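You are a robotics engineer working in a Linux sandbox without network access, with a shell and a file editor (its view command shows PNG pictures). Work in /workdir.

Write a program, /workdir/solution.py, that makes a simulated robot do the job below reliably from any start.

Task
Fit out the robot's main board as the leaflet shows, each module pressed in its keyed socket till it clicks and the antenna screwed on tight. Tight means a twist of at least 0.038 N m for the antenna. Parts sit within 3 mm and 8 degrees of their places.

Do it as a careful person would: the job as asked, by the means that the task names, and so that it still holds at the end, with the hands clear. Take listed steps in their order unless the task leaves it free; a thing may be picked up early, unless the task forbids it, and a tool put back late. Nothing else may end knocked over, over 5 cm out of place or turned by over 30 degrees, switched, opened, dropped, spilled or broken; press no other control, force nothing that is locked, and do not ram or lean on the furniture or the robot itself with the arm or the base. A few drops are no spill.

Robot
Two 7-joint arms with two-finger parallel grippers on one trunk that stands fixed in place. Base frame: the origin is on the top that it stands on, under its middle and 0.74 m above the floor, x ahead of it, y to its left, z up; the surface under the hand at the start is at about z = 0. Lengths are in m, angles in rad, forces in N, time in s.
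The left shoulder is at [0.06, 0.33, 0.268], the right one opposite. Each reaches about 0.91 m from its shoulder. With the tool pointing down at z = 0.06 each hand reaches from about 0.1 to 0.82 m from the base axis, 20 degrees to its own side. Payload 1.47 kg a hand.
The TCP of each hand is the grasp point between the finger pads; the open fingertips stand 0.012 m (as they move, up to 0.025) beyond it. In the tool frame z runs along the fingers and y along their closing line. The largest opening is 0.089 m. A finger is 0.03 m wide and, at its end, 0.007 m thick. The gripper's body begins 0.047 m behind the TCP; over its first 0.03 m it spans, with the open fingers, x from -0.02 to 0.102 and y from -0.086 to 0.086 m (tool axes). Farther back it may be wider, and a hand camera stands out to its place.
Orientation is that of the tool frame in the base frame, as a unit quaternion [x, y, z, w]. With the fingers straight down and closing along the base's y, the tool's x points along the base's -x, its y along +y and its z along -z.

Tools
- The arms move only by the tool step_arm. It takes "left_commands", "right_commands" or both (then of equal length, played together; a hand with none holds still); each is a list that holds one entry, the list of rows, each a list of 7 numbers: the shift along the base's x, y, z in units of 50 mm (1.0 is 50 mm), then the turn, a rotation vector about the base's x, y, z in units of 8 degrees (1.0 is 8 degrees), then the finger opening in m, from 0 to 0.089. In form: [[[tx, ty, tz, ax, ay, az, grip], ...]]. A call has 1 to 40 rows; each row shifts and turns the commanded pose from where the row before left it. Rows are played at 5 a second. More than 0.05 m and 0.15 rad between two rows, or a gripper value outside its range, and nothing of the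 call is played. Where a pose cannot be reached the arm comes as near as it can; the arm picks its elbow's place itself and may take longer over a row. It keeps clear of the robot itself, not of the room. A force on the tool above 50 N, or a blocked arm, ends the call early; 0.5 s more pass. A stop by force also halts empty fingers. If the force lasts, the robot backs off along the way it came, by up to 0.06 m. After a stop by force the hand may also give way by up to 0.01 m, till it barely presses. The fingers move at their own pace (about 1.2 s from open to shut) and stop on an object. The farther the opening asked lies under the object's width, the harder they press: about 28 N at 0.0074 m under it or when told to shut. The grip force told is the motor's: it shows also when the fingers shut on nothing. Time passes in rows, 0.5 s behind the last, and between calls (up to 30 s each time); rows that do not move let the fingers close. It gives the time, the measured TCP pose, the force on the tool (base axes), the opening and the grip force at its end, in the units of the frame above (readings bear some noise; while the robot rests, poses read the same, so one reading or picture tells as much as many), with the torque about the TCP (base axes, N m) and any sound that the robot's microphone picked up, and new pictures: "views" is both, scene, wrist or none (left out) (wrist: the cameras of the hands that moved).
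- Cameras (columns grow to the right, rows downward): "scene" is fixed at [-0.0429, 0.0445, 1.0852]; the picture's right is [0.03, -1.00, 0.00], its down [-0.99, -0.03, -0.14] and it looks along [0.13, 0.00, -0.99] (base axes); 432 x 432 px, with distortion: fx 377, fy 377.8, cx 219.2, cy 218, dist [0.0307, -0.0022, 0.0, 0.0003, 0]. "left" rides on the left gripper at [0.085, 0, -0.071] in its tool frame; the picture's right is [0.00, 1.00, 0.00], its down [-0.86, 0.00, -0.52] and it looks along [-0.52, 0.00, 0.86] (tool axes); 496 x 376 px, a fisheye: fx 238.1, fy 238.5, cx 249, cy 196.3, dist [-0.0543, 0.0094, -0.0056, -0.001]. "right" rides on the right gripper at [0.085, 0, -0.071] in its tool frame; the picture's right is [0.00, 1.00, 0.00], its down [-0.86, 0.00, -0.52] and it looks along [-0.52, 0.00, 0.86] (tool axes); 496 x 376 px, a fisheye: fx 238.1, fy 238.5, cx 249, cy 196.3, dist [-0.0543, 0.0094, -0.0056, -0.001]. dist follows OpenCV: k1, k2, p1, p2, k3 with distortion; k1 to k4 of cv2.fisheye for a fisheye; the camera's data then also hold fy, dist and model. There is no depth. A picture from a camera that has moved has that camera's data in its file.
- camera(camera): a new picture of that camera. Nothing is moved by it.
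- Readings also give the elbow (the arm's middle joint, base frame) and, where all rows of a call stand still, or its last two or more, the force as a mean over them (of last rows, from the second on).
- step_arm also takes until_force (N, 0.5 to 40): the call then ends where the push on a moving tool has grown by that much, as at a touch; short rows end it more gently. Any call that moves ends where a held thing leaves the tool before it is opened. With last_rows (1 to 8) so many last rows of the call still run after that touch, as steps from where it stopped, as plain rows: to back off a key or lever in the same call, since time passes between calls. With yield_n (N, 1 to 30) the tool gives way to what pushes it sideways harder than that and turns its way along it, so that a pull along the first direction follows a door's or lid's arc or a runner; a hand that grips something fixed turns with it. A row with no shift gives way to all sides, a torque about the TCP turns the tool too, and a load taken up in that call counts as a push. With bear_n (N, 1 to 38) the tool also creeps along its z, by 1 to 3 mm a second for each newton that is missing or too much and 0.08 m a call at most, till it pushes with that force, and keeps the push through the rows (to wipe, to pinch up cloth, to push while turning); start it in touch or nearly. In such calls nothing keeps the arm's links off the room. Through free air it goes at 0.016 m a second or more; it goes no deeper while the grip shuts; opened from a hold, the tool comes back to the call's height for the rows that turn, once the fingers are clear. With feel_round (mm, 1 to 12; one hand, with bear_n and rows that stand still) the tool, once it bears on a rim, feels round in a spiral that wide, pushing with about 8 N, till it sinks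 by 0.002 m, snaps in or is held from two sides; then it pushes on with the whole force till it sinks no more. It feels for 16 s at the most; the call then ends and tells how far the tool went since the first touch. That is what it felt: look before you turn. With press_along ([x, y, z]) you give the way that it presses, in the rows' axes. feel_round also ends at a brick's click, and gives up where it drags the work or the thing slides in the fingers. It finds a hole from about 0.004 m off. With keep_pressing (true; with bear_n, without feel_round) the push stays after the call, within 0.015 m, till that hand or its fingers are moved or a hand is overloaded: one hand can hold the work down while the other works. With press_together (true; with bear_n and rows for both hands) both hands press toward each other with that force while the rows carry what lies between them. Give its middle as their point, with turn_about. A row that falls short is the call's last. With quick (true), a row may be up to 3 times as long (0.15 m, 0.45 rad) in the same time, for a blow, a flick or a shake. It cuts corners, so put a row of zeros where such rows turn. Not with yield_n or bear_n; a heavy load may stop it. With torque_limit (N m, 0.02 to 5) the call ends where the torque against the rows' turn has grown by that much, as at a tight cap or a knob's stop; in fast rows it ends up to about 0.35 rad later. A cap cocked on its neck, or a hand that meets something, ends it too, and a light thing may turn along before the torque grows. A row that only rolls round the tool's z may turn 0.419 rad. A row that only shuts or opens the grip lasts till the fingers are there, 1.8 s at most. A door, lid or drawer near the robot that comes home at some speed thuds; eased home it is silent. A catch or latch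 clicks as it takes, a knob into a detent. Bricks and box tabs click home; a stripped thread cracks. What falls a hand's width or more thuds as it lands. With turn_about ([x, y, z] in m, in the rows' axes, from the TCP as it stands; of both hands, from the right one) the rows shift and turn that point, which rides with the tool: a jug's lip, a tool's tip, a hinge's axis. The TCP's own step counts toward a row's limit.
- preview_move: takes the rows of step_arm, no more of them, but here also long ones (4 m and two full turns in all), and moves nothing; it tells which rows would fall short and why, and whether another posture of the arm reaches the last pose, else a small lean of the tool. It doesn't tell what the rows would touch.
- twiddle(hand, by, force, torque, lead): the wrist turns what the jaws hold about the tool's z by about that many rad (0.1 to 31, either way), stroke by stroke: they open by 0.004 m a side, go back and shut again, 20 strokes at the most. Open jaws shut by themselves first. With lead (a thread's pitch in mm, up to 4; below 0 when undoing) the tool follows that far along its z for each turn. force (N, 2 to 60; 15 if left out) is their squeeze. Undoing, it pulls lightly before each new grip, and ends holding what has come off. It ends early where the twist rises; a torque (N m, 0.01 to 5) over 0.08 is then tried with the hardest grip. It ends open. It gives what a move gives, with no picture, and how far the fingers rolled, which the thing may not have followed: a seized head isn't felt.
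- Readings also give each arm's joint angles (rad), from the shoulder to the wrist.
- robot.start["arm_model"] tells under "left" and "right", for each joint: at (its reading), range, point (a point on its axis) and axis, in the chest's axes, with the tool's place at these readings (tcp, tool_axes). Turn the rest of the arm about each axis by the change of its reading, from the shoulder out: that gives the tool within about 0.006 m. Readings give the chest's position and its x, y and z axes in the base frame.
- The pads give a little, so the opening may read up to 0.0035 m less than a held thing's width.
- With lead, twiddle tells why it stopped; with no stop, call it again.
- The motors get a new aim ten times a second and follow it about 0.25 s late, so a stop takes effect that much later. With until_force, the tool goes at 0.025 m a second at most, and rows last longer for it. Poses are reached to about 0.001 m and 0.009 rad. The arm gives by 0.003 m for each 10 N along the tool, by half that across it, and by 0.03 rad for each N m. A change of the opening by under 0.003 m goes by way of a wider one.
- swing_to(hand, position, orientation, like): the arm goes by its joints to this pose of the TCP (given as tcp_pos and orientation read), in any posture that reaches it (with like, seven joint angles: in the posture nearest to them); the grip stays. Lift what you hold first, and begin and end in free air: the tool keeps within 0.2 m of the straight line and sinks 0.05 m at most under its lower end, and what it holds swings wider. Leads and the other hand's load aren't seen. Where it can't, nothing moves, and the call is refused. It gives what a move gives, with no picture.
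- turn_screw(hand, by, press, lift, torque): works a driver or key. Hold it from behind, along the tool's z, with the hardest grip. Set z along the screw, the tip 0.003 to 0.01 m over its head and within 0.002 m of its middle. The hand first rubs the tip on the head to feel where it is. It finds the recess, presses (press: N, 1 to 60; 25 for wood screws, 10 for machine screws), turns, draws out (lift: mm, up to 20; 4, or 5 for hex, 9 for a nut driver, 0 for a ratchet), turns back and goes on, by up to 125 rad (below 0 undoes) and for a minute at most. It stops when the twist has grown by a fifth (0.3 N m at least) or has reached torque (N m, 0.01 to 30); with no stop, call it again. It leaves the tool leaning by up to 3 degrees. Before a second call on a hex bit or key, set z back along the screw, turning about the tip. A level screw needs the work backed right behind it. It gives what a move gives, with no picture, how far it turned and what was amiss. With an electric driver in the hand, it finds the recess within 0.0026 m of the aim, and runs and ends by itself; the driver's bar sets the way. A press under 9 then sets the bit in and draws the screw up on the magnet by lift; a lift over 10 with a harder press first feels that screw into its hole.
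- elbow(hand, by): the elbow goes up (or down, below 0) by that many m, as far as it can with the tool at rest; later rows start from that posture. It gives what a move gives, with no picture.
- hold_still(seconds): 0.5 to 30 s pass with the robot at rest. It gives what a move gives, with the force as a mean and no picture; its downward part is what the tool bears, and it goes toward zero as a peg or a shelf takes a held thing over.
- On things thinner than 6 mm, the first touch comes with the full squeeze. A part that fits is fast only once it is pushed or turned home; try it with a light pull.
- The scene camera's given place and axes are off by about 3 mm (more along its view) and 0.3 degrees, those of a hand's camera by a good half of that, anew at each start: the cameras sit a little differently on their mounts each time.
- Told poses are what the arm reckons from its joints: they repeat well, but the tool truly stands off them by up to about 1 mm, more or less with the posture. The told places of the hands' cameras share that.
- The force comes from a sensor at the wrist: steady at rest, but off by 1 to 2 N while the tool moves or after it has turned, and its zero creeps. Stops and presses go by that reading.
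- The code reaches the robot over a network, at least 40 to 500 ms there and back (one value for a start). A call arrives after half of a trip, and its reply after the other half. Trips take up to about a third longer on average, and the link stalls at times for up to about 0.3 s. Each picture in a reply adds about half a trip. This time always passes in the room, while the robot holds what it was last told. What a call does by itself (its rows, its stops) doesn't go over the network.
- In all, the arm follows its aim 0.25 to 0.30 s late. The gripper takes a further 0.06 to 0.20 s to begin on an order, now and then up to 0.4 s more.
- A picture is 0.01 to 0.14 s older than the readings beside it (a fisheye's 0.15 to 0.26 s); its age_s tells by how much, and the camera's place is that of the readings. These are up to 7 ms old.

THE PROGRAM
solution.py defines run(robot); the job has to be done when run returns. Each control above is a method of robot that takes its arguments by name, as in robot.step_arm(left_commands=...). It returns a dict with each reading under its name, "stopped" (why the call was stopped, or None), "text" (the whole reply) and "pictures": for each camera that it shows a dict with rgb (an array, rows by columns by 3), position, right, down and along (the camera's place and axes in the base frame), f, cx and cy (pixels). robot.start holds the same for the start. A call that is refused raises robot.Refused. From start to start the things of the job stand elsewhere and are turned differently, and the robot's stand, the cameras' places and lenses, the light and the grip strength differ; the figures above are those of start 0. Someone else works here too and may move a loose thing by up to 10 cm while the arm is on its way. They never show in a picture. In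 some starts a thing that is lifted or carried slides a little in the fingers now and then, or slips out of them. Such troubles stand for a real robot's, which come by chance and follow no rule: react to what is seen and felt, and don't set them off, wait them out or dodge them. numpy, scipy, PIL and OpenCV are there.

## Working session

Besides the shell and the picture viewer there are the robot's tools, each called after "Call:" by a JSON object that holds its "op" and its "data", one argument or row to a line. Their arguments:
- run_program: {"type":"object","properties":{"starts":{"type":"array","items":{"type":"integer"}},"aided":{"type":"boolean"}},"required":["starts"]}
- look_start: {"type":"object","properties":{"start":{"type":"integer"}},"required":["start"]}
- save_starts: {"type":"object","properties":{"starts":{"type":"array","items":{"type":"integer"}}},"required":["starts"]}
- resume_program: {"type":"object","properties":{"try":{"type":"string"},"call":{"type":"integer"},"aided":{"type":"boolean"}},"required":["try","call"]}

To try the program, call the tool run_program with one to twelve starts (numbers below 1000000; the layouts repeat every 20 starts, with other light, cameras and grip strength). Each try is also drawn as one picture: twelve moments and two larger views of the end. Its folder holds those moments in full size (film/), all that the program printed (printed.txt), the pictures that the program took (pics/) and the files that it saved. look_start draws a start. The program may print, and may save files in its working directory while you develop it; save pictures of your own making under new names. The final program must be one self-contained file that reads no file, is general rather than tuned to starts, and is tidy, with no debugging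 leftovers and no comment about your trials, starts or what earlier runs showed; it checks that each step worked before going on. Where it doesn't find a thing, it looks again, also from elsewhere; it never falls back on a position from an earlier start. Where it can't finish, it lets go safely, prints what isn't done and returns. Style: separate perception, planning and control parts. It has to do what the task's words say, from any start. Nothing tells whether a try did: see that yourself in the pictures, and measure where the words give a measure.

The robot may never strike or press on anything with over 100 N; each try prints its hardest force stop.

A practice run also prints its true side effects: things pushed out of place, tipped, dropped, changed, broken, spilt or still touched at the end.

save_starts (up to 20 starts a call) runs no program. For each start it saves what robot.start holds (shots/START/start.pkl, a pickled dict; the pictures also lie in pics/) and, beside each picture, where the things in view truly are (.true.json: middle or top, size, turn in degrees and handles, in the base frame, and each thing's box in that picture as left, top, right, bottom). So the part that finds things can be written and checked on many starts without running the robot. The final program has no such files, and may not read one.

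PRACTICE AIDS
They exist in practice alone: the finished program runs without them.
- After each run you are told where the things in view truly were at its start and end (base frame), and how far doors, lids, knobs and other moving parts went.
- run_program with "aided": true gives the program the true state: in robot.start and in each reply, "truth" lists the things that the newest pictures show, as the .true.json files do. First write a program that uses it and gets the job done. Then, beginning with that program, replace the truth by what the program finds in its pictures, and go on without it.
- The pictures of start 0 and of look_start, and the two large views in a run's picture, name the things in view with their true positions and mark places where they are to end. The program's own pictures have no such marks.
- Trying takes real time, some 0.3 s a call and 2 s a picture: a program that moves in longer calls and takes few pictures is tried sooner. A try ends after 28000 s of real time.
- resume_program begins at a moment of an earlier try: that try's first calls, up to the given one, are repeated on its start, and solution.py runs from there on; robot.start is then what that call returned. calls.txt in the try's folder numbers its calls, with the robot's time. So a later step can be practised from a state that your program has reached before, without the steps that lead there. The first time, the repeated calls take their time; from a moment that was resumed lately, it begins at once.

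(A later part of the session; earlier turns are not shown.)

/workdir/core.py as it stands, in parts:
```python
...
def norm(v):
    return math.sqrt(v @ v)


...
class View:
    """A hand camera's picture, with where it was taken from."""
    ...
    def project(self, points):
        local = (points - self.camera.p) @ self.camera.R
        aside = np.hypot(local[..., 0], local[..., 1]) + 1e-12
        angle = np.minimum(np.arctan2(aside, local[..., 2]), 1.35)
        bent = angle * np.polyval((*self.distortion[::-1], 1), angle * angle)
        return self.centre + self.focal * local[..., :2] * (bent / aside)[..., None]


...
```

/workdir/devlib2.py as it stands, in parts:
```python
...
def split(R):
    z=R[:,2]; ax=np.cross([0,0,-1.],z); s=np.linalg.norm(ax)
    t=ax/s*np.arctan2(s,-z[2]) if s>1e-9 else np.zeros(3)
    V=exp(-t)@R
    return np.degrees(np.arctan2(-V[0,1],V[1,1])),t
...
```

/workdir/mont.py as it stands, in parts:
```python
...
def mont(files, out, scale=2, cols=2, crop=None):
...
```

```bash
cd /workdir; cat src/25_world.py src/30_camera.py src/50_motion_planning.py src/70_arm.py src/75_rig.py
```

```text
@dataclass(eq=False)
class Part:
    """One thing to fit, and what is known of it."""
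    kind: Kind
    pose: Pose
    seat: int | None = None
    doubt: float = 0.0
    failures: int = 0

    @property
    def middle(self):
        return self.pose(self.kind.shape.middle)

    @property
    def blocks(self):
        blocks = [block.placed(self.pose) for block in self.kind.blocks]
        return [Block(b.pose, b.half + self.doubt, b.rounding + self.doubt) for b in blocks]


@dataclass
class World:
    """All that has been found so far."""
    arm_feet: list
    bench: Pose | None = None
    leaflet: Pose | None = None
    parts: list = field(default_factory=list)

    def seat_pose(self, kind, seat):
        return self.bench @ Pose(p=np.array(kind.seats[seat]) * MM)

    def free_seats(self, kind):
        taken = {part.seat for part in self.parts if part.kind is kind}
        return [seat for seat in range(len(kind.seats)) if seat not in taken]

    def loose(self, kind=None):
        return [part for part in self.parts if part.seat is None and kind in (None, part.kind)]

    def robot_blocks(self):
        return POLE_BLOCKS + [block.placed(Pose(p=foot)) for foot in self.arm_feet for block in ARM_FOOT_BLOCKS]

    def supports(self):
        """What a loose part may rest on."""
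        return [TABLE_BLOCK] + [block.placed(self.bench) for block in BENCH_BLOCKS if self.bench]

    def blocks(self, without=None):
        """Everything known that stands in the hand's way."""
        leaflet = [LEAFLET_BLOCK.placed(self.leaflet)] if self.leaflet else []
        parts = [block for part in self.parts if part is not without for block in part.blocks]
        return self.supports() + self.robot_blocks() + leaflet + parts

    def unexplored(self):
        """Till the leaflet is found it may stand anywhere, so the hands keep above its height."""
        return [] if self.leaflet else [TABLE_BLOCK.placed(Pose(p=Z * LEAFLET_HEIGHT))]
# ======================================================================================
# Perception
# ======================================================================================

@functools.lru_cache(maxsize=None)
def pixel_rays(shape, focal, centre, distortion):
    """The ray of every pixel of a fisheye picture, in the camera's frame."""
    rows, columns = np.indices(shape)
    right, down = (columns - centre[0]) / focal[0], (rows - centre[1]) / focal[1]
    bent = np.hypot(right, down) + 1e-9
    angles = np.linspace(0, 1.35, 400)
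    angle = np.interp(bent, angles * np.polyval((*distortion[::-1], 1), angles ** 2), angles)
    return np.stack([right / bent * np.sin(angle), down / bent * np.sin(angle), np.cos(angle)], -1).astype(np.float32)


class View:
    """A hand camera's picture, with where it was taken from."""

    def __init__(self, picture, opening):
        u, _, vt = np.linalg.svd(np.array([picture['right'], picture['down'], picture['along']], float).T)
        self.camera = Pose(u @ vt, picture['position'])
        self.tool = self.camera @ CAMERA_MOUNT.inverse
        self.opening = opening
        self.rgb = np.ascontiguousarray(picture['rgb'])
        self.focal = np.array([picture['f'], picture['fy']], float)
        self.centre = np.array([picture['cx'], picture['cy']], float)
        self.distortion = tuple(picture['dist'])
        self.rays = pixel_rays(self.rgb.shape[:2], tuple(self.focal), tuple(self.centre), self.distortion)

    def project(self, points):
        local = (points - self.camera.p) @ self.camera.R
        aside = np.hypot(local[..., 0], local[..., 1]) + 1e-12
        angle = np.minimum(np.arctan2(aside, local[..., 2]), 1.35)
        bent = angle * np.polyval((*self.distortion[::-1], 1), angle * angle)
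        return self.centre + self.focal * local[..., :2] * (bent / aside)[..., None]
# ======================================================================================
# Planning: postures, routes and camera places
# ======================================================================================

ROW_SHIFT, ROW_TURN = 0.045, 0.14
JOINT_MARGIN = np.array([0.15, 0.1, 0.15, 0.06, 0.2, 0.1, 0.2])
STRAIGHT_WRIST = 0.2
TRAVEL_GAP = 0.02


class Kinematics:
    """One arm's joints, as robot.start describes them."""

    def __init__(self, model, chest):
        self.zero = np.array(model['at'])
        self.range = np.array(model['range'])
        self.points = chest(np.array(model['point']))
        self.axes = unit(np.array(model['axis']) @ chest.R.T)
        u, _, vt = np.linalg.svd(np.array(model['tool_axes']).T)
        self.tool = chest @ Pose(u @ vt, model['tcp'])
        self.foot = self.points[0] * (1, 1, 0)
        upper_arm = self.forward(np.array([0, 0.5, 0, 2, 0, 1, 0]))[1][2] - self.points[0]
        self.heading = math.atan2(upper_arm[1], upper_arm[0])

    def forward(self, joints):
        """The tool's pose, and a point on each joint's axis with that axis."""
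        R, shift, points, axes = np.eye(3), np.zeros(3), np.empty((7, 3)), np.empty((7, 3))
        for i, (point, axis, angle) in enumerate(zip(self.points, self.axes, joints - self.zero)):
            points[i], axes[i] = R @ point + shift, R @ axis
            R = R @ rotation(axis * angle)
            shift = points[i] - R @ point
        return Pose(R, shift) @ self.tool, points, axes

    def azimuth(self, point):
        return math.atan2(point[1] - self.foot[1], point[0] - self.foot[0])

    def solve(self, joints, goal, free=slice(None), rounds=6):
        """The joints nearest to the given ones that reach the goal, or None."""
        joints = joints.copy()
        for _ in range(rounds):
            tool, points, axes = self.forward(joints)
            error = np.r_[goal.p - tool.p, rotation_vector(goal.R @ tool.R.T)]
            if np.abs(error).max() < 5e-4:
                return joints
            jacobian = np.vstack([np.cross(axes, tool.p - points).T, axes.T])[:, free]
            step = jacobian.T @ np.linalg.solve(jacobian @ jacobian.T + 1e-5 * np.eye(6), error)
            joints[free] += step / max(1.0, np.abs(step).max() / 0.4)
        return None

    def comfortable(self, joints, slack=0.0):
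        margin = JOINT_MARGIN * (1 - slack)
        inside = (joints > self.range[:, 0] + margin) & (joints < self.range[:, 1] - margin)
        return inside.all() and joints[5] > STRAIGHT_WRIST * (1 - slack) and joints[3] > 0.6

    def posture(self, tool):
        """The elbow-up joints for a tool pose, or None where the arm cannot take it with ease."""
        wrist = tool(-0.247 * Z)
        if not 0.17 < norm((wrist - self.foot)[:2]) < 0.78:
            return None
        joints = np.array([(self.azimuth(wrist) - self.heading) * self.axes[0, 2], 0.2, 0, 2.1, 0, 0.85, 0])
        guess, _, axes = self.forward(joints)
        joints[6] = wrap(yaw_and_lean(tool.R)[0] - yaw_and_lean(guess.R)[0]) * np.sign(axes[6, 2])
        joints = self.solve(joints, tool, free=[0, 1, 3, 4, 5, 6], rounds=14)
        if joints is None:
            return None
        joints[6] = wrap(joints[6])
        return joints if self.comfortable(joints) else None

    def follow(self, joints, poses):
        """The joints at each pose of a path, moved as little as can be, as the robot does."""
        trail = []
        for pose in poses:
            moved = self.solve(joints, pose)
            if moved is None or np.abs(moved - joints).max() > 0.7 or not self.comfortable(moved, slack=0.6):
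                return None
            joints = moved
            trail.append(joints)
        return trail

    def forearm(self, joints):
        points = self.forward(joints)[1]
        wrist, elbow = points[5], points[3]
        return Body([(wrist, 0.075), (np.linspace(wrist, elbow, 6), 0.06)])

    def blocks(self, joints):
        """The whole arm, as an obstacle to the other one."""
        tool, points, _ = self.forward(joints)
        shoulder, elbow, wrist = points[0], points[3], points[5]
        return [Block.rod(shoulder - 0.07 * Z, shoulder + 0.07 * Z, 0.115), Block.rod(shoulder, elbow, 0.11),
                Block.rod(elbow, wrist, 0.1), Block.rod(tool(-0.32 * Z), tool(0.03 * Z), 0.115)]

    def line(self, start, goal, joints=None, shift=ROW_SHIFT):
        """Poses along a straight move. The tool turns the way that keeps the last joint in range."""
        (yaw, lean), (goal_yaw, goal_lean) = yaw_and_lean(start.R), yaw_and_lean(goal.R)
        turn = wrap(goal_yaw - yaw)
        final = None if joints is None else self.posture(goal)
        if final is not None:
            sense = np.sign(self.forward(joints)[2][6, 2])
            wanted = (final[6] - joints[6]) * sense + self.azimuth(goal.p) - self.azimuth(start.p)
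            turn += 2 * math.pi * round((wanted - turn) / (2 * math.pi))
        count = math.ceil(max(1, norm(goal.p - start.p) / shift, (abs(turn) + norm(goal_lean - lean)) / ROW_TURN))
        return [Pose(tool_rotation(yaw + t * turn, lean + t * (goal_lean - lean)), start.p + t * (goal.p - start.p))
                for t in np.arange(1, count + 1) / count]


def via_points(kinematics, start, goal):
    """Ways to get from one tool pose to another, the simplest first."""
    yield []
    top = max(start.p[2], goal.p[2])
    heights = sorted({max(top, height) for height in (0, 0.11, 0.15, 0.22, 0.33)})
    for height in heights:
        yield [start.shifted(Z * (height - start.p[2])), goal.shifted(Z * (height - goal.p[2]))]
    for height in heights[-3:]:
        first, last = start.shifted(Z * (height - start.p[2])), goal.shifted(Z * (height - goal.p[2]))
        upright = [Pose(tool_rotation(yaw_and_lean(pose.R)[0]), pose.p) for pose in (first, last)]
        yield [first, upright[0], upright[1], last]
        halfway = (kinematics.azimuth(start.p) + kinematics.azimuth(goal.p)) / 2
        for radius, aside in itertools.product((0.4, 0.32, 0.5), (0, 0.5, -0.5)):
            place = kinematics.foot + rotation(Z * (halfway + aside)) @ X * radius + Z * height
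            yield [first, Pose(upright[0].R, place), Pose(upright[1].R, place), last]


def plan_routes(kinematics, joints, start, goal, body, obstacles):
    """Yield clear routes, each a list of straight legs of poses. `body` is in the tool frame."""
    ends = [(pose.p, body.clearance(obstacles, pose) - 1.5 * MM) for pose in (start, goal)]

    def clear(pose):
        return body.clears(obstacles, pose, min([TRAVEL_GAP] + [gap + 0.1 * norm(pose.p - end) for end, gap in ends]))

    for vias in via_points(kinematics, start, goal):
        legs, here, now = [], start, joints
        for there in vias + [goal]:
            if norm(there.p - here.p) < 0.2 * MM and here.angle_to(there) < 0.1 * DEG:
                continue
            poses = kinematics.line(here, there, now)
            between = [a.shifted((b.p - a.p) * t) for a, b in zip([here] + poses, poses) for t in (0.33, 0.67)]
            trail = kinematics.follow(now, poses) if all(map(clear, poses + between)) else None
            if trail is None or any(kinematics.forearm(q).clearance(obstacles) < 0.005 for q in trail):
                break
            legs.append(poses)
            here, now = there, trail[-1]
        else:
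            yield legs


def arm_fits(kinematics, tool, obstacles):
    """Whether the arm can hold the tool there with its forearm clear."""
    joints = kinematics.posture(tool)
    return joints is not None and kinematics.forearm(joints).clearance(obstacles) > 0.015


@functools.lru_cache(maxsize=None)
def camera_places():
    """Ways to face a target: the tool's yaw and rotation, the direction to the camera, a cost."""
    rays = unit([(right, down, 1) for right in (-0.7, -0.35, 0, 0.35, 0.7) for down in (-0.6, -0.3, 0)])
    places = []
    for yaw, pitch in itertools.product(np.arange(0, 360, 30) * DEG, np.array([0, -20, 20]) * DEG):
        R = tool_rotation(yaw, rotation(Z * yaw) @ Y * pitch)
        places += [(yaw, R, -R @ CAMERA_MOUNT.R @ ray, abs(pitch) + abs(ray[0])) for ray in rays]
    return [np.array(column) for column in zip(*[place for place in places if place[2][2] > math.cos(52 * DEG)])]


def plan_views(kinematics, tool, body, target, distance, cameras, obstacles, screens):
    """Yield (cost, tool pose) for seeing a target from another side than the cameras so far did."""
    yaws, rotations, sides, costs = (np.concatenate([column] * 3) for column in camera_places())
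    farther = np.repeat([1, 1.3, 1.7], len(yaws) // 3)
    places = target + sides * (distance * farther)[:, None] - rotations @ CAMERA_MOUNT.p
    offsets = places - kinematics.foot
    rolls = wrap(yaws - np.arctan2(offsets[:, 1], offsets[:, 0]) + math.pi)
    turns = np.abs(rolls - wrap(yaw_and_lean(tool.R)[0] - kinematics.azimuth(tool.p) + math.pi))
    if len(cameras):
        novelty = np.arccos(np.minimum((sides @ unit(np.array(cameras) - target).T).max(axis=1), 1))
        costs = costs + 4 * np.maximum(0, 1 - novelty / (50 * DEG))
    else:
        costs = costs + 4 * np.maximum(0, 0.85 - sides[:, 2])
    costs = costs + 3 * (farther - 1) + 0.6 * turns + np.linalg.norm(places - tool.p, axis=1)
    possible = (obstacles.distances(places).min(axis=0) > 0.03) & (np.abs(rolls) < 2.95)
    for i in np.flatnonzero(possible)[np.argsort(costs[possible])]:
        pose = Pose(rotations[i], places[i])
        sight = target + np.arange(0.018, distance * farther[i], 0.004)[:, None] * sides[i]
        if (body.clears(obstacles, pose, TRAVEL_GAP) and screens.distances(sight).min() > 0.004
                and arm_fits(kinematics, pose, obstacles)):
            yield costs[i], pose
# ======================================================================================
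# Control
# ======================================================================================

class Setback(Exception):
    """A step did not work as planned; whoever asked for it may try another way."""


def rows_along(start, poses, opening):
    return [[*((b.p - a.p) / 0.05), *(rotation_vector(b.R @ a.R.T) / (8 * DEG)), opening]
            for a, b in zip([start] + poses, poses)]


class Arm:
    """One arm: its state as last read, and its plain moves."""

    def __init__(self, robot, name):
        start = robot.start
        self.robot, self.name = robot, name
        self.kinematics = Kinematics(start['arm_model'][name],
                                     Pose(np.array(start['chest axes']).T, start['chest position']))
        self.outward = math.copysign(65 * DEG, self.kinematics.foot[1])
        self.opening = WIDEST_OPENING
        self.biases = []
        self.held = None
        self.read(start)

    def read(self, reply):
        """Take in a reply. The camera's place is steadier than the TCP reading, so it leads."""
        self.reply = reply
        self.joints = np.array(reply[f'{self.name}_joint angles'])
        self.width = reply[f'{self.name}_gripper_width']
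        self.tool = Pose.from_reading(reply[f'{self.name}_tcp_pos'], reply[f'{self.name}_orientation'])
        if self.name in reply['pictures']:
            self.view = View(reply['pictures'][self.name], self.width)
            self.biases.append(self.view.tool.p - self.tool.p)
            self.tool = self.view.tool
        else:
            self.tool = self.tool.shifted(np.mean(self.biases, axis=0))

    def commands(self, rows):
        return {f'{self.name}_commands': [[[float(value) for value in row] for row in rows]]}

    def step(self, rows, **options):
        self.read(self.robot.step_arm(**self.commands(rows), **options))
        return self.reply

    def rest(self, count):
        return [[0] * 6 + [self.opening]] * count

    def can_follow(self, poses):
        """Ask the robot whether it reaches every pose of a path, clear of its own body."""
        stride = max(2, math.ceil(len(poses) / 39))
        rows = rows_along(self.tool, poses[::-stride][::-1], self.opening)
        try:
            return 'fall short' not in self.robot.preview_move(**self.commands(rows))['text']
        except self.robot.Refused:
            return False

    def follow(self, legs, look=False):
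        """Move along straight legs, resting at each corner; with `look`, end with a picture."""
        rows, here = [], self.tool
        for leg in legs:
            rows += rows_along(here, leg, self.opening) + self.rest(1)
            here = leg[-1]
        rows += self.rest(1 if look or not rows else 0)
        for first in range(0, len(rows), 40):
            last = first + 40 >= len(rows)
            reply = self.step(rows[first:first + 40], views='wrist' if look and last else 'none')
            if reply['stopped'] or 'out of reach' in reply['text']:
                raise Setback(f"the {self.name} arm was stopped on its way ({reply['stopped'] or 'out of reach'})")

    def parking_pose(self):
        turn = self.outward - self.kinematics.azimuth(self.tool.p)
        place = self.kinematics.foot + rotation(Z * self.outward) @ X * 0.42 + 0.33 * Z
        yaw = wrap(yaw_and_lean(self.tool.R)[0] + turn - self.outward - math.pi)
        return Pose(tool_rotation(np.clip(yaw, -2, 2) + self.outward + math.pi), place)

    @property
    def parked(self):
        return norm(self.tool.p - self.parking_pose().p) < 0.01

    def parked_blocks(self):
        return self.kinematics.blocks(self.kinematics.posture(self.parking_pose()))

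    @property
    def body(self):
        """The hand with what it holds, in the tool frame."""
        if self.held:
            return hand_body(self.width) + self.held.part.kind.body.placed(self.held.pose)
        return hand_body(max(self.width, self.opening))

    def straighten(self, obstacles, drift=0.7):
        """The elbow drifts aside over many moves: bring it back up where there is room to."""
        if abs(self.joints[2]) < drift:
            return
        posture, body = self.kinematics.posture(self.tool), self.body
        if posture is not None and all(body.clears(obstacles, self.kinematics.forward(joints)[0], TRAVEL_GAP)
                                       for joints in np.linspace(self.joints, posture, 12)):
            try:
                return self.read(self.robot.swing_to(
                    hand=self.name, position=list(self.reply[f'{self.name}_tcp_pos']),
                    orientation=list(self.reply[f'{self.name}_orientation']), like=posture.tolist()))
            except self.robot.Refused:
                pass
        if abs(math.sin(self.joints[1]) * math.sin(self.joints[2])) > 0.35:
            self.read(self.robot.elbow(hand=self.name, by=0.3))
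class Rig:
    """Both arms in the room. One works at a time, while the other waits aside."""

    def __init__(self, robot):
        self.arms = [Arm(robot, 'left'), Arm(robot, 'right')]
        self.world = World([arm.kinematics.foot for arm in self.arms])

    def other(self, arm):
        return self.arms[arm is self.arms[0]]

    def obstacles(self, arm, without=None):
        """What the arm has to keep clear of, once the other one has gone aside."""
        return Obstacles(self.world.blocks(without) + self.world.unexplored() + self.other(arm).parked_blocks)

    def route(self, arm, goal, obstacles, then=()):
        """A clear route to the goal from which the arm can also go on through the poses `then`."""
        for drift in (0.7, 0.15):
            arm.straighten(obstacles, drift)
            routes = plan_routes(arm.kinematics, arm.joints, arm.tool, goal, arm.body, obstacles)
            for legs in itertools.islice(routes, 2):
                poses = [pose for leg in legs for pose in leg] + list(then)
                if not poses or arm.can_follow(poses):
                    return legs
        return None

    def park(self, arm):
        """Send an arm aside. Returns whether it is there."""
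        if not arm.parked:
            other = self.other(arm)
            obstacles = Obstacles(self.world.blocks() + self.world.unexplored() + other.kinematics.blocks(other.joints))
            legs = self.route(arm, arm.parking_pose(), obstacles)
            if legs is not None:
                arm.follow(legs)
                arm.straighten(obstacles, drift=0.4)
        return arm.parked

    def travel(self, arm, goal, look=False, then=()):
        """Go to a tool pose by a clear route. Returns False, with the hand unmoved, if there is none."""
        if not self.park(self.other(arm)):
            return False
        legs = self.route(arm, goal, self.obstacles(arm, arm.held and arm.held.part), then)
        if legs is not None:
            arm.follow(legs, look)
        return legs is not None

    def rise(self):
        """Lift both hands above the leaflet, wherever it stands."""
        for arm in self.arms:
            goal = arm.tool.shifted(Z * max(0.0, LEAFLET_HEIGHT + 0.05 - arm.tool.p[2]))
            arm.follow([arm.kinematics.line(arm.tool, goal)], look=True)

    def look_at(self, target, distance, earlier=(), arms=None):
        """Take a picture of a point, from another side than the earlier views. None if no arm can."""
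        blocks = self.world.blocks()
        outside = Obstacles(blocks).distances(target)[:, 0] > 0
        screens = Obstacles(itertools.compress(blocks, outside))
        options = []
        for arm in arms or self.arms:
            poses = plan_views(arm.kinematics, arm.tool, arm.body, target, distance,
                               [view.camera.p for view in earlier], self.obstacles(arm), screens)
            options += [(cost + 1.5 * arm.parked, pose, arm) for cost, pose in itertools.islice(poses, 4)]
        for _, pose, arm in sorted(options, key=lambda option: option[0]):
            if self.travel(arm, pose, look=True):
                return arm.view
        return None
```

```bash
cd /workdir; cat build.py devtruth.py collect.py mont.py; cat runs/016_start2/trace.txt | head -80
```

```text
import glob,sys
src='\n\n'.join(open(f).read().rstrip('\n')+'\n' for f in sorted(glob.glob('/workdir/src/*.py')))
open('/workdir/core.py','w').write(src)
if 'final' in sys.argv: open('/workdir/solution.py','w').write(src)
print(src.count('\n'),'lines')
from core import *
KINDS={k.name:k for k in MODULES+(ANTENNA,)}
def all_truth(start):
    import json,glob
    T={}
    for f in glob.glob(f'/workdir/shots/{start}/pics/*.true.json'):
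        for t in json.load(open(f))['things']: T[(t['name'],tuple(t['centre']))]=t
    return list(T.values())
def part_from_truth(t):
    k=KINDS[t['name']]; R=rotation(Z*t['yaw']*DEG)
    c=np.array(t['centre'])
    if t['tilt']<20: return Part(k,Pose(R,c-R@k.shape.middle),doubt=0.002)
    return Part(k,Pose(R,c-R@k.shape.middle),doubt=0.015)
def fill_world(world,T):
    world.parts=[]
    for t in T:
        if t['name']=='leaflet':
            P=Pose.flat(t['centre'][0],t['centre'][1],t['yaw']*DEG); world.leaflet=P@Pose(p=(0,-0.0965,0))
        else: world.parts.append(part_from_truth(t))
        if t['name']=='antenna': world.bench=Pose.flat(t['centre'][0]+0.028,t['centre'][1]+0.299,-90*DEG)
import os; os.environ['OPENBLAS_NUM_THREADS']='1'
import sys; sys.path.insert(0,'/workdir')
from core import *; from devtruth import *
import pickle,time
np.set_printoptions(precision=3,suppress=True,linewidth=200)
def run(robot):
    rig=Rig(robot); log=[]; T={}; t0=time.time()
    def keep(tag,arm):
        r=arm.reply
        log.append(dict(tag=tag,arm=arm.name,pic=r['pictures'][arm.name],width=arm.width,joints={a.name:a.joints for a in rig.arms},truth=r['truth']))
        for t in r['truth']: T[(t['name'],tuple(t['centre']))]=t
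        f.write('%s %s %s yaw %.0f %s %s real %.0f cpu %.0f\n'%(tag,arm.name,arm.tool.p,yaw_and_lean(arm.tool.R)[0]/DEG,arm.joints,r['time_s'],time.time()-t0,time.process_time())); f.flush()
    def look(tag,target,dist,earlier=()):
        try: v=rig.look_at(np.array(target),dist,earlier)
        except Setback as e: print('SETBACK',e); return None
        if v is None: print('NOVIEW',tag,target); return None
        keep(tag,[a for a in rig.arms if a.view is v][0]); return v
    f=open('trace.txt','w')
    try:
        for t in robot.start['truth']: T[(t['name'],tuple(t['centre']))]=t
        rig.rise()
        for a in rig.arms: keep('rise',a)
        for y in (0.2,0.0,-0.2): look('high',(0.35,y,0),0.42)
        fill_world(rig.world,T.values()); B=rig.world.bench
        for i,x in enumerate((0.34,0.12,-0.12,-0.34)):
            for y in (0.15,-0.15)[::1 if i%2 else -1]: look('survey',B(np.array([x,y,0])),0.26)
        fill_world(rig.world,T.values())
        vs=[]
        for i in range(2):
            v=look('board',B(np.array([0,0,0.03])),0.15,vs); vs+=[v] if v else []
        for i,p in sorted(enumerate(rig.world.parts),key=lambda e:-e[1].middle[1]):
            vs=[]
            for k in range(3 if p.kind is not ANTENNA else 1):
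                v=look(f'part {i} {p.kind.name}',p.middle,0.12,vs); vs+=[v] if v else []
    finally:
        pickle.dump(dict(log=log,truth=list(T.values()),start={k:v for k,v in robot.start.items() if k!='pictures'}),open('log.pkl','wb'))
        print(len(T),'things; real %.0f cpu %.0f'%(time.time()-t0,time.process_time()))
import cv2, numpy as np, sys
def mont(files, out, scale=2, cols=2, crop=None):
    ims=[]
    for f in files:
        im=cv2.imread(f) if isinstance(f,str) else f
        if crop: im=im[crop[1]:crop[3],crop[0]:crop[2]]
        ims.append(cv2.resize(im,None,fx=scale,fy=scale,interpolation=cv2.INTER_CUBIC) if scale!=1 else im)
    h=max(i.shape[0] for i in ims); w=max(i.shape[1] for i in ims)
    ims=[cv2.copyMakeBorder(i,0,h-i.shape[0],0,w-i.shape[1],cv2.BORDER_CONSTANT) for i in ims]
    while len(ims)%cols: ims.append(np.zeros_like(ims[0]))
    cv2.imwrite(out,np.vstack([np.hstack(ims[i:i+cols]) for i in range(0,len(ims),cols)]))
if __name__=='__main__':
    mont(sys.argv[4:],sys.argv[1],float(sys.argv[2]),int(sys.argv[3]))
rise left [0.369 0.126 0.33 ] yaw -0 [ 0.998 -0.393 -0.339  2.112 -0.129  1.403 -2.438] 1.3 real 7 cpu 1
rise right [ 0.55  -0.331  0.32 ] yaw -0 [-1.784 -0.396  1.538  1.723  0.4    1.442  2.838] 3.2 real 7 cpu 1
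high right [0.218 0.186 0.314] yaw 90 [-0.859 -0.902  1.436  1.461  0.909  1.745  2.285] 33.0 real 46 cpu 1
high right [0.351 0.083 0.349] yaw 90 [ 1.037  0.098 -0.084  1.576  0.009  1.47   2.527] 38.6 real 53 cpu 1
high right [ 0.392 -0.128  0.349] yaw 60 [ 0.86  -0.323 -0.26   2.011 -0.079  1.438  2.716] 41.0 real 59 cpu 1
survey right [ 0.238 -0.335  0.138] yaw 30 [ 0.209 -0.684 -0.073  2.866 -0.176  1.286  2.855] 45.8 real 67 cpu 2
survey right [ 0.338 -0.366  0.151] yaw 30 [ 0.152 -0.597 -0.286  2.787 -0.195  0.944  2.644] 47.9 real 71 cpu 2
survey right [ 0.355 -0.162  0.152] yaw 60 [ 0.538 -0.344 -0.019  2.618 -0.007  0.862  2.62 ] 50.4 real 74 cpu 2
survey right [ 0.071 -0.103  0.18 ] yaw 120 [ 1.239 -0.911  0.269  2.862  0.229  1.183  2.37 ] 53.5 real 78 cpu 2
survey right [0.123 0.095 0.152] yaw 150 [ 1.131 -0.031  0.293  2.307  0.014  0.867  1.939] 58.8 real 84 cpu 2
survey right [0.405 0.077 0.152] yaw 120 [ 0.915  0.286 -0.051  1.902  0.023  0.953  1.901] 61.7 real 87 cpu 2
survey right [0.27  0.318 0.178] yaw 150 [ 1.196  0.843  0.122  0.955 -0.093  1.347  1.82 ] 64.7 real 90 cpu 2
survey right [0.218 0.26  0.174] yaw 150 [0.965 0.489 0.288 1.607 0.246 1.009 1.614] 66.8 real 94 cpu 2
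board right [0.157 0.042 0.109] yaw 150 [ 1.016 -0.093  0.304  2.519  0.045  0.712  1.81 ] 69.5 real 97 cpu 2
board right [ 0.24  -0.006  0.087] yaw 150 [ 0.878 -0.031  0.035  2.541  0.518  0.754  1.03 ] 71.6 real 100 cpu 2
part 8 driver card right [0.284 0.35  0.061] yaw 150 [ 1.262  1.157 -0.023  0.724  0.024  1.26   1.765] 75.2 real 104 cpu 3
part 8 driver card right [0.285 0.294 0.047] yaw -90 [ 1.005  0.901  0.335  1.272 -0.309  1.014 -0.182] 79.9 real 109 cpu 3
part 8 driver card right [0.419 0.295 0.046] yaw -90 [ 0.958  1.257  0.295  0.6   -0.29   1.309 -0.442] 82.0 real 112 cpu 3
part 0 gyro module right [0.141 0.109 0.105] yaw -0 [ 0.668  0.215  0.6    2.213  0.279  0.878 -2.07 ] 117.8 real 175 cpu 41
part 0 gyro module right [0.129 0.136 0.071] yaw -30 [ 0.983  0.269  0.445  2.232 -0.182  0.668 -1.063] 121.0 real 178 cpu 41
part 0 gyro module right [0.118 0.117 0.133] yaw -30 [ 1.382  0.065  0.063  2.26  -0.01   0.817 -1.168] 124.9 real 183 cpu 42
part 9 driver card right [0.175 0.024 0.08 ] yaw -30 [ 1.318  0.035  0.093  2.473 -0.456  0.82  -0.864] 128.0 real 186 cpu 42
part 9 driver card right [ 0.178 -0.049  0.072] yaw -30 [ 1.438 -0.248 -0.456  2.812  0.426  0.613 -1.974] 131.4 real 190 cpu 42
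part 9 driver card right [0.18  0.002 0.1  ] yaw -30 [ 1.365 -0.175 -0.143  2.639 -0.035  0.672 -1.365] 133.6 real 193 cpu 42
part 6 capacitor right [ 0.354 -0.213  0.072] yaw -90 [ 0.831 -0.232 -0.483  2.777 -0.202  0.586 -1.042] 137.1 real 196 cpu 42
part 6 capacitor right [ 0.287 -0.175  0.068] yaw -90 [ 0.916 -0.164 -0.155  2.721 -0.367  0.862 -0.529] 139.2 real 198 cpu 42
part 6 capacitor right [ 0.362 -0.113  0.083] yaw -120 [ 0.866  0.152 -0.18   2.285 -0.112  1.033 -0.29 ] 142.3 real 201 cpu 42
part 5 capacitor right [ 0.021 -0.239  0.154] yaw -60 [ 1.772 -1.126  0.248  2.993  0.141  1.607 -0.269] 149.0 real 207 cpu 43
part 5 capacitor right [ 0.027 -0.193  0.114] yaw -90 [ 1.524 -0.796  0.23   2.986  0.201  1.295 -0.007] 152.0 real 210 cpu 43
part 5 capacitor right [-0.01  -0.17   0.073] yaw 150 [ 1.293 -0.84   1.045  2.953  0.574  1.126  2.199] 157.6 real 215 cpu 44
part 12 antenna right [ 0.235 -0.241  0.062] yaw 60 [ 2.67   0.915 -1.861  2.871  0.754  1.161  2.094] 173.4 real 227 cpu 46
```

```bash
cd /workdir; cat > ds.py <<'EOF'
import os; os.environ['OPENBLAS_NUM_THREADS']='1'
import pickle,glob,numpy as np,cv2
from mont import mont
def load(run):
    return pickle.load(open(f'/workdir/runs/{run}/log.pkl','rb'))
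RUNS=['016_start%d'%s for s in (1,2,5,6,7,10,11,15)]+['013_start0','013_start2']
def bgr(a): return np.ascontiguousarray(a[...,::-1])
EOF
python3 -c "
from ds import *
ims=[]
for r in RUNS[:8]:
    D=load(r); L=D['log']
    print(r,len(L),[ (l['tag']) for l in L][:16])
    ims.append(bgr([l for l in L if l['tag']=='high'][1]['pic']['rgb']))
print(L[0]['pic'].keys())
mont(ims+[bgr(L[0]['pic']['rgb'])],'v/a.png',1,3)
"; cat runs/016_start2/printed.txt
```

```text
016_start1 49 ['rise', 'rise', 'high', 'high', 'high', 'survey', 'survey', 'survey', 'survey', 'survey', 'survey', 'survey', 'survey', 'board', 'board', 'part 3 fuse']
016_start2 31 ['rise', 'rise', 'high', 'high', 'high', 'survey', 'survey', 'survey', 'survey', 'survey', 'survey', 'survey', 'survey', 'board', 'board', 'part 8 driver card']
016_start5 49 ['rise', 'rise', 'high', 'high', 'high', 'survey', 'survey', 'survey', 'survey', 'survey', 'survey', 'survey', 'survey', 'board', 'board', 'part 10 driver card']
016_start6 49 ['rise', 'rise', 'high', 'high', 'high', 'survey', 'survey', 'survey', 'survey', 'survey', 'survey', 'survey', 'survey', 'board', 'board', 'part 3 fuse']
016_start7 48 ['rise', 'rise', 'high', 'high', 'high', 'survey', 'survey', 'survey', 'survey', 'survey', 'survey', 'survey', 'survey', 'board', 'board', 'part 9 driver card']
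016_start10 49 ['rise', 'rise', 'high', 'high', 'high', 'survey', 'survey', 'survey', 'survey', 'survey', 'survey', 'survey', 'survey', 'board', 'board', 'part 3 fuse']
016_start11 49 ['rise', 'rise', 'high', 'high', 'high', 'survey', 'survey', 'survey', 'survey', 'survey', 'survey', 'survey', 'survey', 'board', 'board', 'part 8 driver card']
016_start15 49 ['rise', 'rise', 'high', 'high', 'high', 'survey', 'survey', 'survey', 'survey', 'survey', 'survey', 'survey', 'survey', 'board', 'board', 'part 2 fuse']
dict_keys(['position', 'right', 'down', 'along', 'f', 'cx', 'cy', 'fy', 'dist', 'model', 'age_s', 'rgb'])
NOVIEW part 2 fuse [0.109 0.19  0.004]
NOVIEW part 2 fuse [0.109 0.19  0.004]
NOVIEW part 2 fuse [0.109 0.19  0.004]
NOVIEW part 10 driver card [0.081 0.166 0.021]
NOVIEW part 10 driver card [0.081 0.166 0.021]
NOVIEW part 10 driver card [0.081 0.166 0.021]
NOVIEW part 7 driver card [0.228 0.12  0.011]
NOVIEW part 7 driver card [0.228 0.12  0.011]
NOVIEW part 7 driver card [0.228 0.12  0.011]
NOVIEW part 3 fuse [0.168 0.112 0.014]
NOVIEW part 3 fuse [0.168 0.112 0.014]
NOVIEW part 3 fuse [0.168 0.112 0.014]
NOVIEW part 1 processor board [ 0.324 -0.277  0.015]
NOVIEW part 1 processor board [ 0.324 -0.277  0.015]
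NOVIEW part 1 processor board [ 0.324 -0.277  0.015]
NOVIEW part 4 relay [ 0.173 -0.406  0.014]
NOVIEW part 4 relay [ 0.173 -0.406  0.014]
NOVIEW part 4 relay [ 0.173 -0.406  0.014]
NOVIEW part 11 radio module [ 0.218 -0.413  0.013]
NOVIEW part 11 radio module [ 0.218 -0.413  0.013]
NOVIEW part 11 radio module [ 0.218 -0.413  0.013]
14 things; real 242 cpu 58
```

View /workdir/v/a.png

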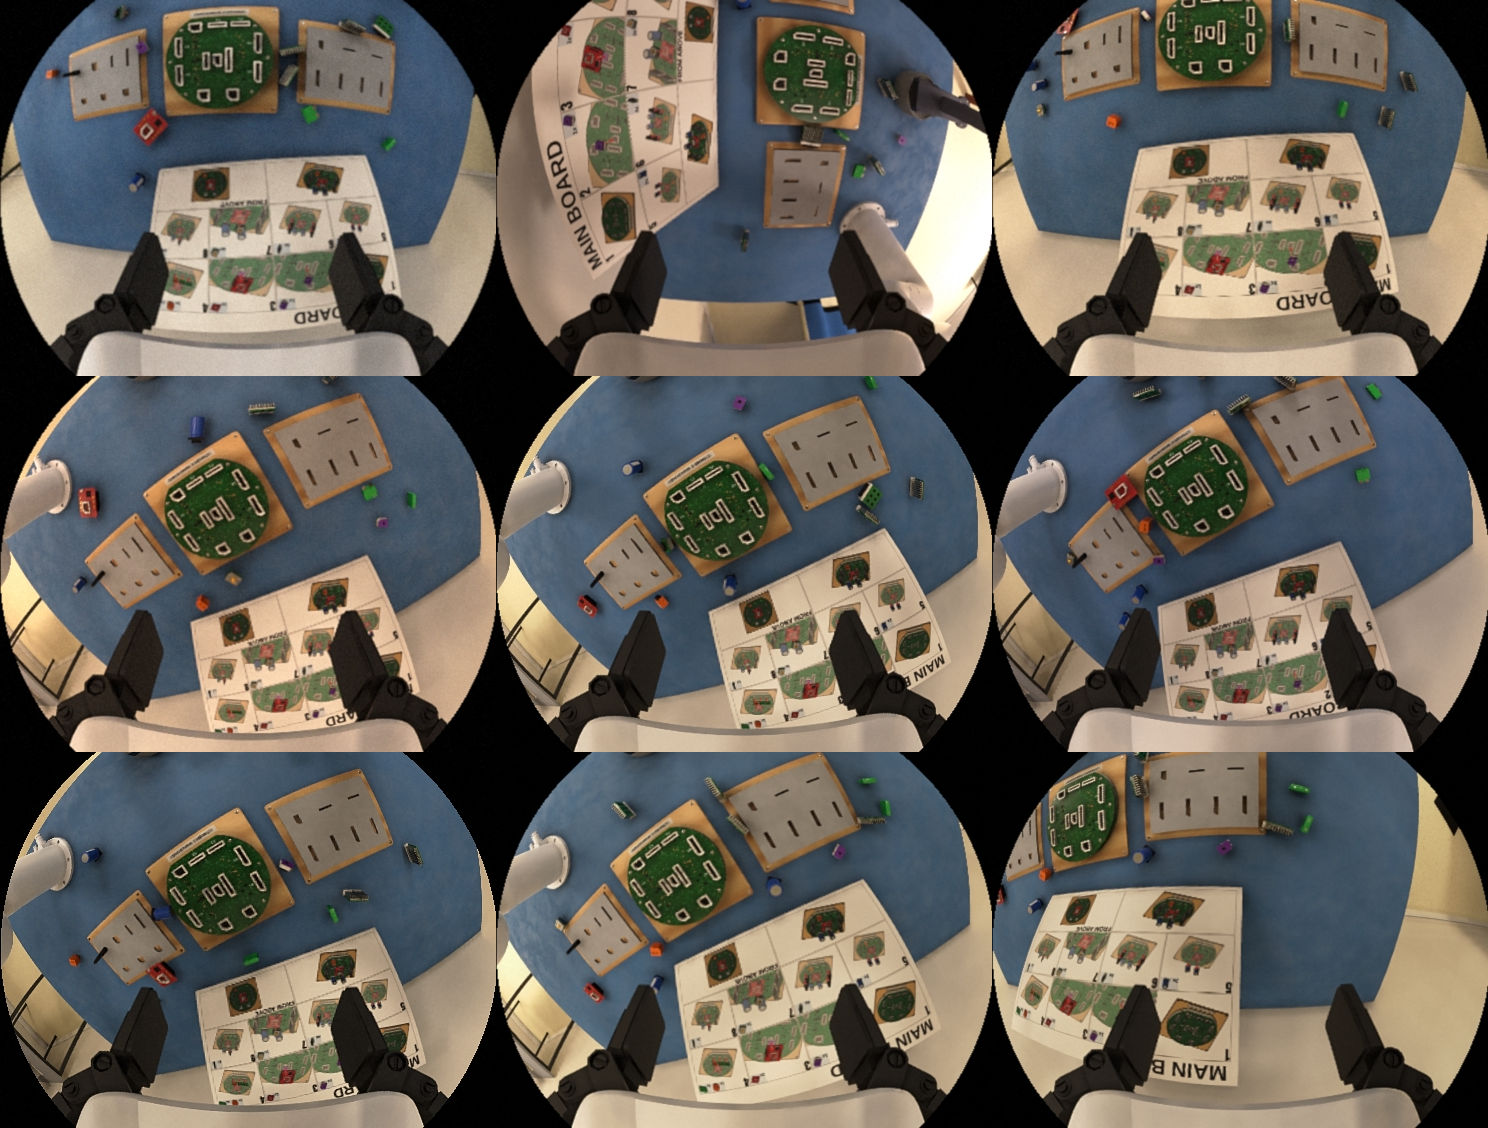

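```bash
cd /workdir; python3 -c "
from ds import *
from core import *
for ri,r in enumerate(RUNS[:8]):
    D=load(r); L=D['log']; ims=[]
    for l in L:
        if l['tag'].startswith('part') and 'antenna' not in l['tag']:
            i=int(l['tag'].split()[1]); T=[t for t in D['truth'] if t['name']!='leaflet']
            v=View(l['pic'],l['width']); 
            nm=' '.join(l['tag'].split()[2:])
            c=min([t for t in l['truth'] if t['name']==nm],key=lambda t:np.linalg.norm(np.array(t['centre'])-v.camera.p))['centre']
            u=v.project(np.array(c)).astype(int)
            im=cv2.copyMakeBorder(bgr(v.rgb),60,60,60,60,cv2.BORDER_CONSTANT)
            ims.append(im[u[1]:u[1]+120,u[0]:u[0]+120])
    if ri in (0,3): mont(ims,f'v/b{ri}.png',1.5,9)
mont(['v/b0.png','v/b3.png'],'v/a.png',1,1)
"
```

```text
Traceback (most recent call last):
  File "<string>", line 15, in <module>
    if ri in (0,3): mont(ims,f'v/b{ri}.png',1.5,9)
                    ~~~~^^^^^^^^^^^^^^^^^^^^^^^^^^
  File "/workdir/mont.py", line 7, in mont
    ims.append(cv2.resize(im,None,fx=scale,fy=scale,interpolation=cv2.INTER_CUBIC) if scale!=1 else im)
               ~~~~~~~~~~^^^^^^^^^^^^^^^^^^^^^^^^^^^^^^^^^^^^^^^^^^^^^^^^^^^^^^^^^
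cv2.error: OpenCV(4.12.0) /io/opencv/modules/imgproc/src/resize.cpp:4208: error: (-215:Assertion failed) !ssize.empty() in function 'resize'
```

View /workdir/v/a.png

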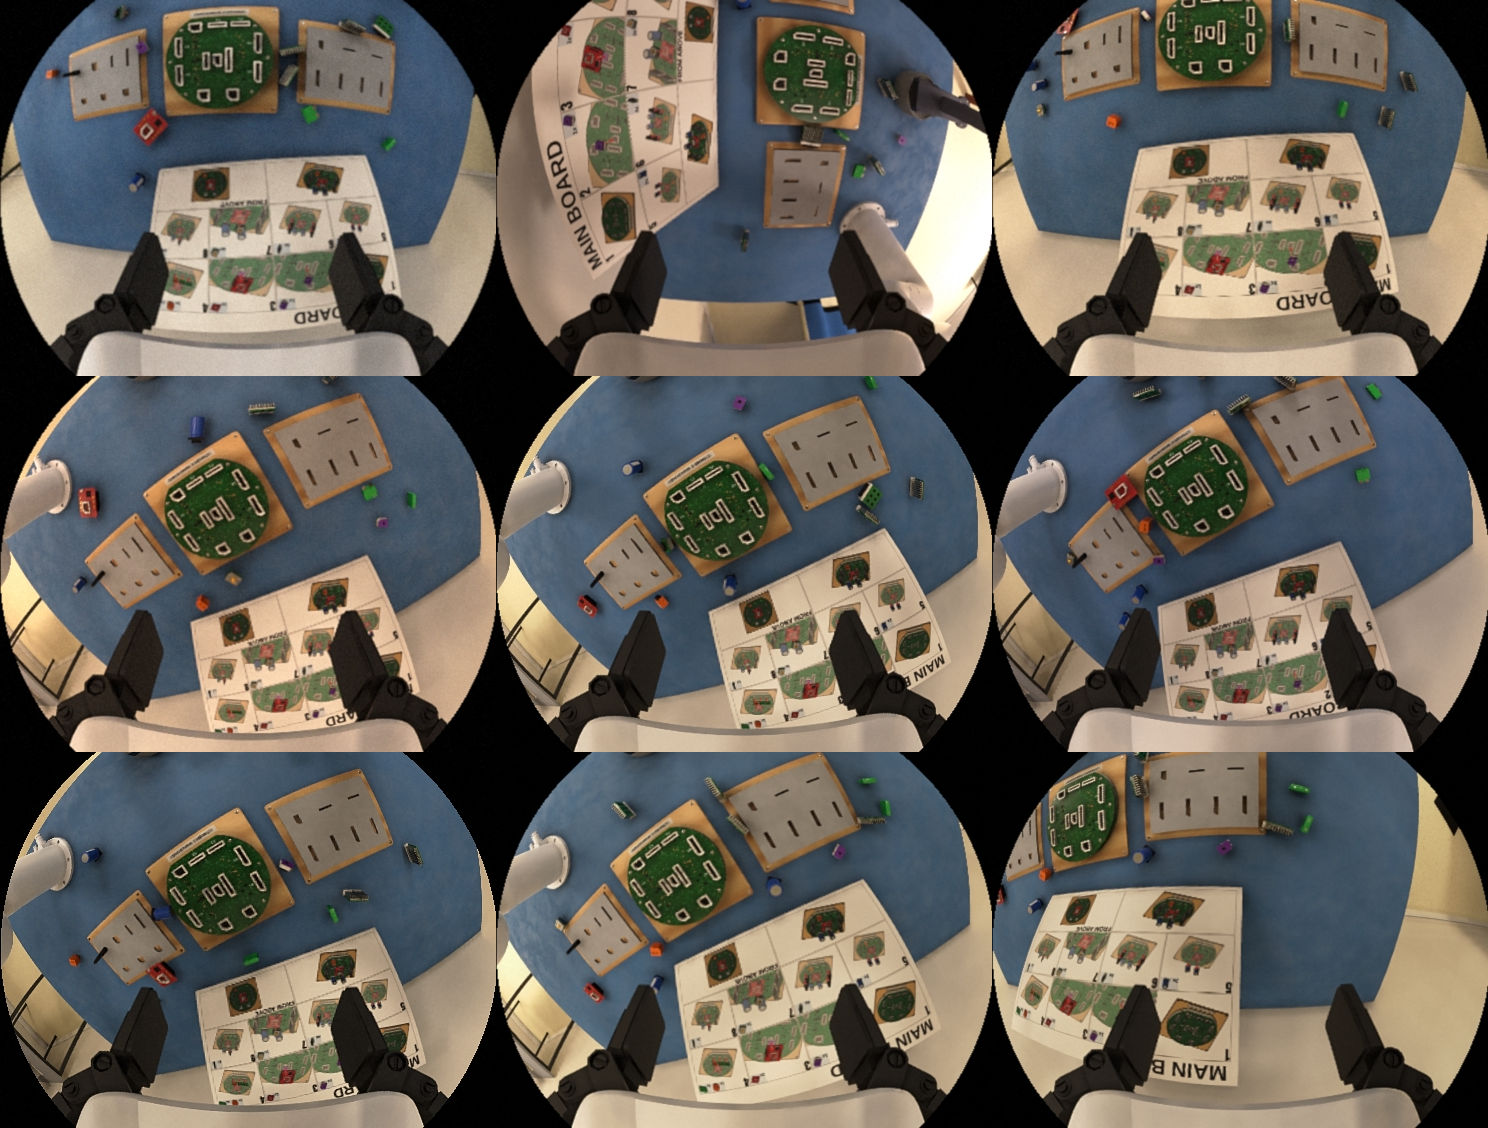

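```bash
cd /workdir; cat >> ds.py <<'EOF'
def closeups(D):
    """{(i,name): (truth, [log entries])}"""
    from core import View
    out={}
    T=[t for t in D['truth'] if t['name']!='leaflet']
    for l in D['log']:
        if l['tag'].startswith('part'):
            w=l['tag'].split(); i=int(w[1]); nm=' '.join(w[2:])
            t=T[i] if i<len(T) and T[i]['name']==nm else None
            if t is None: continue
            out.setdefault((i,nm),(t,[]))[1].append(l)
    return out
def crop(v,c,r=60,img=None):
    u=v.project(np.array(c)).astype(int)
    im=cv2.copyMakeBorder(bgr(v.rgb) if img is None else img,r+300,r+300,r+300,r+300,cv2.BORDER_CONSTANT)
    return im[u[1]+300:u[1]+300+2*r,u[0]+300:u[0]+300+2*r]
EOF
python3 -c "
from ds import *
from core import *
for ri,r in enumerate(RUNS):
    D=load(r); C=closeups(D); print(r,len(C),sum(len(c[1]) for c in C.values()))
    ims=[crop(View(l['pic'],l['width']),t['centre']) for (i,nm),(t,ls) in C.items() if nm!='antenna' for l in ls]
    if ri in (0,3): mont(ims,f'v/b{ri}.png',1.5,9)
mont(['v/b0.png','v/b3.png'],'v/a.png',1,1)
"
```

```text
016_start1 12 34
016_start2 6 16
016_start5 12 34
016_start6 12 34
016_start7 11 33
016_start10 12 34
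016_start11 12 34
016_start15 12 34
013_start0 10 28
013_start2 9 25
```

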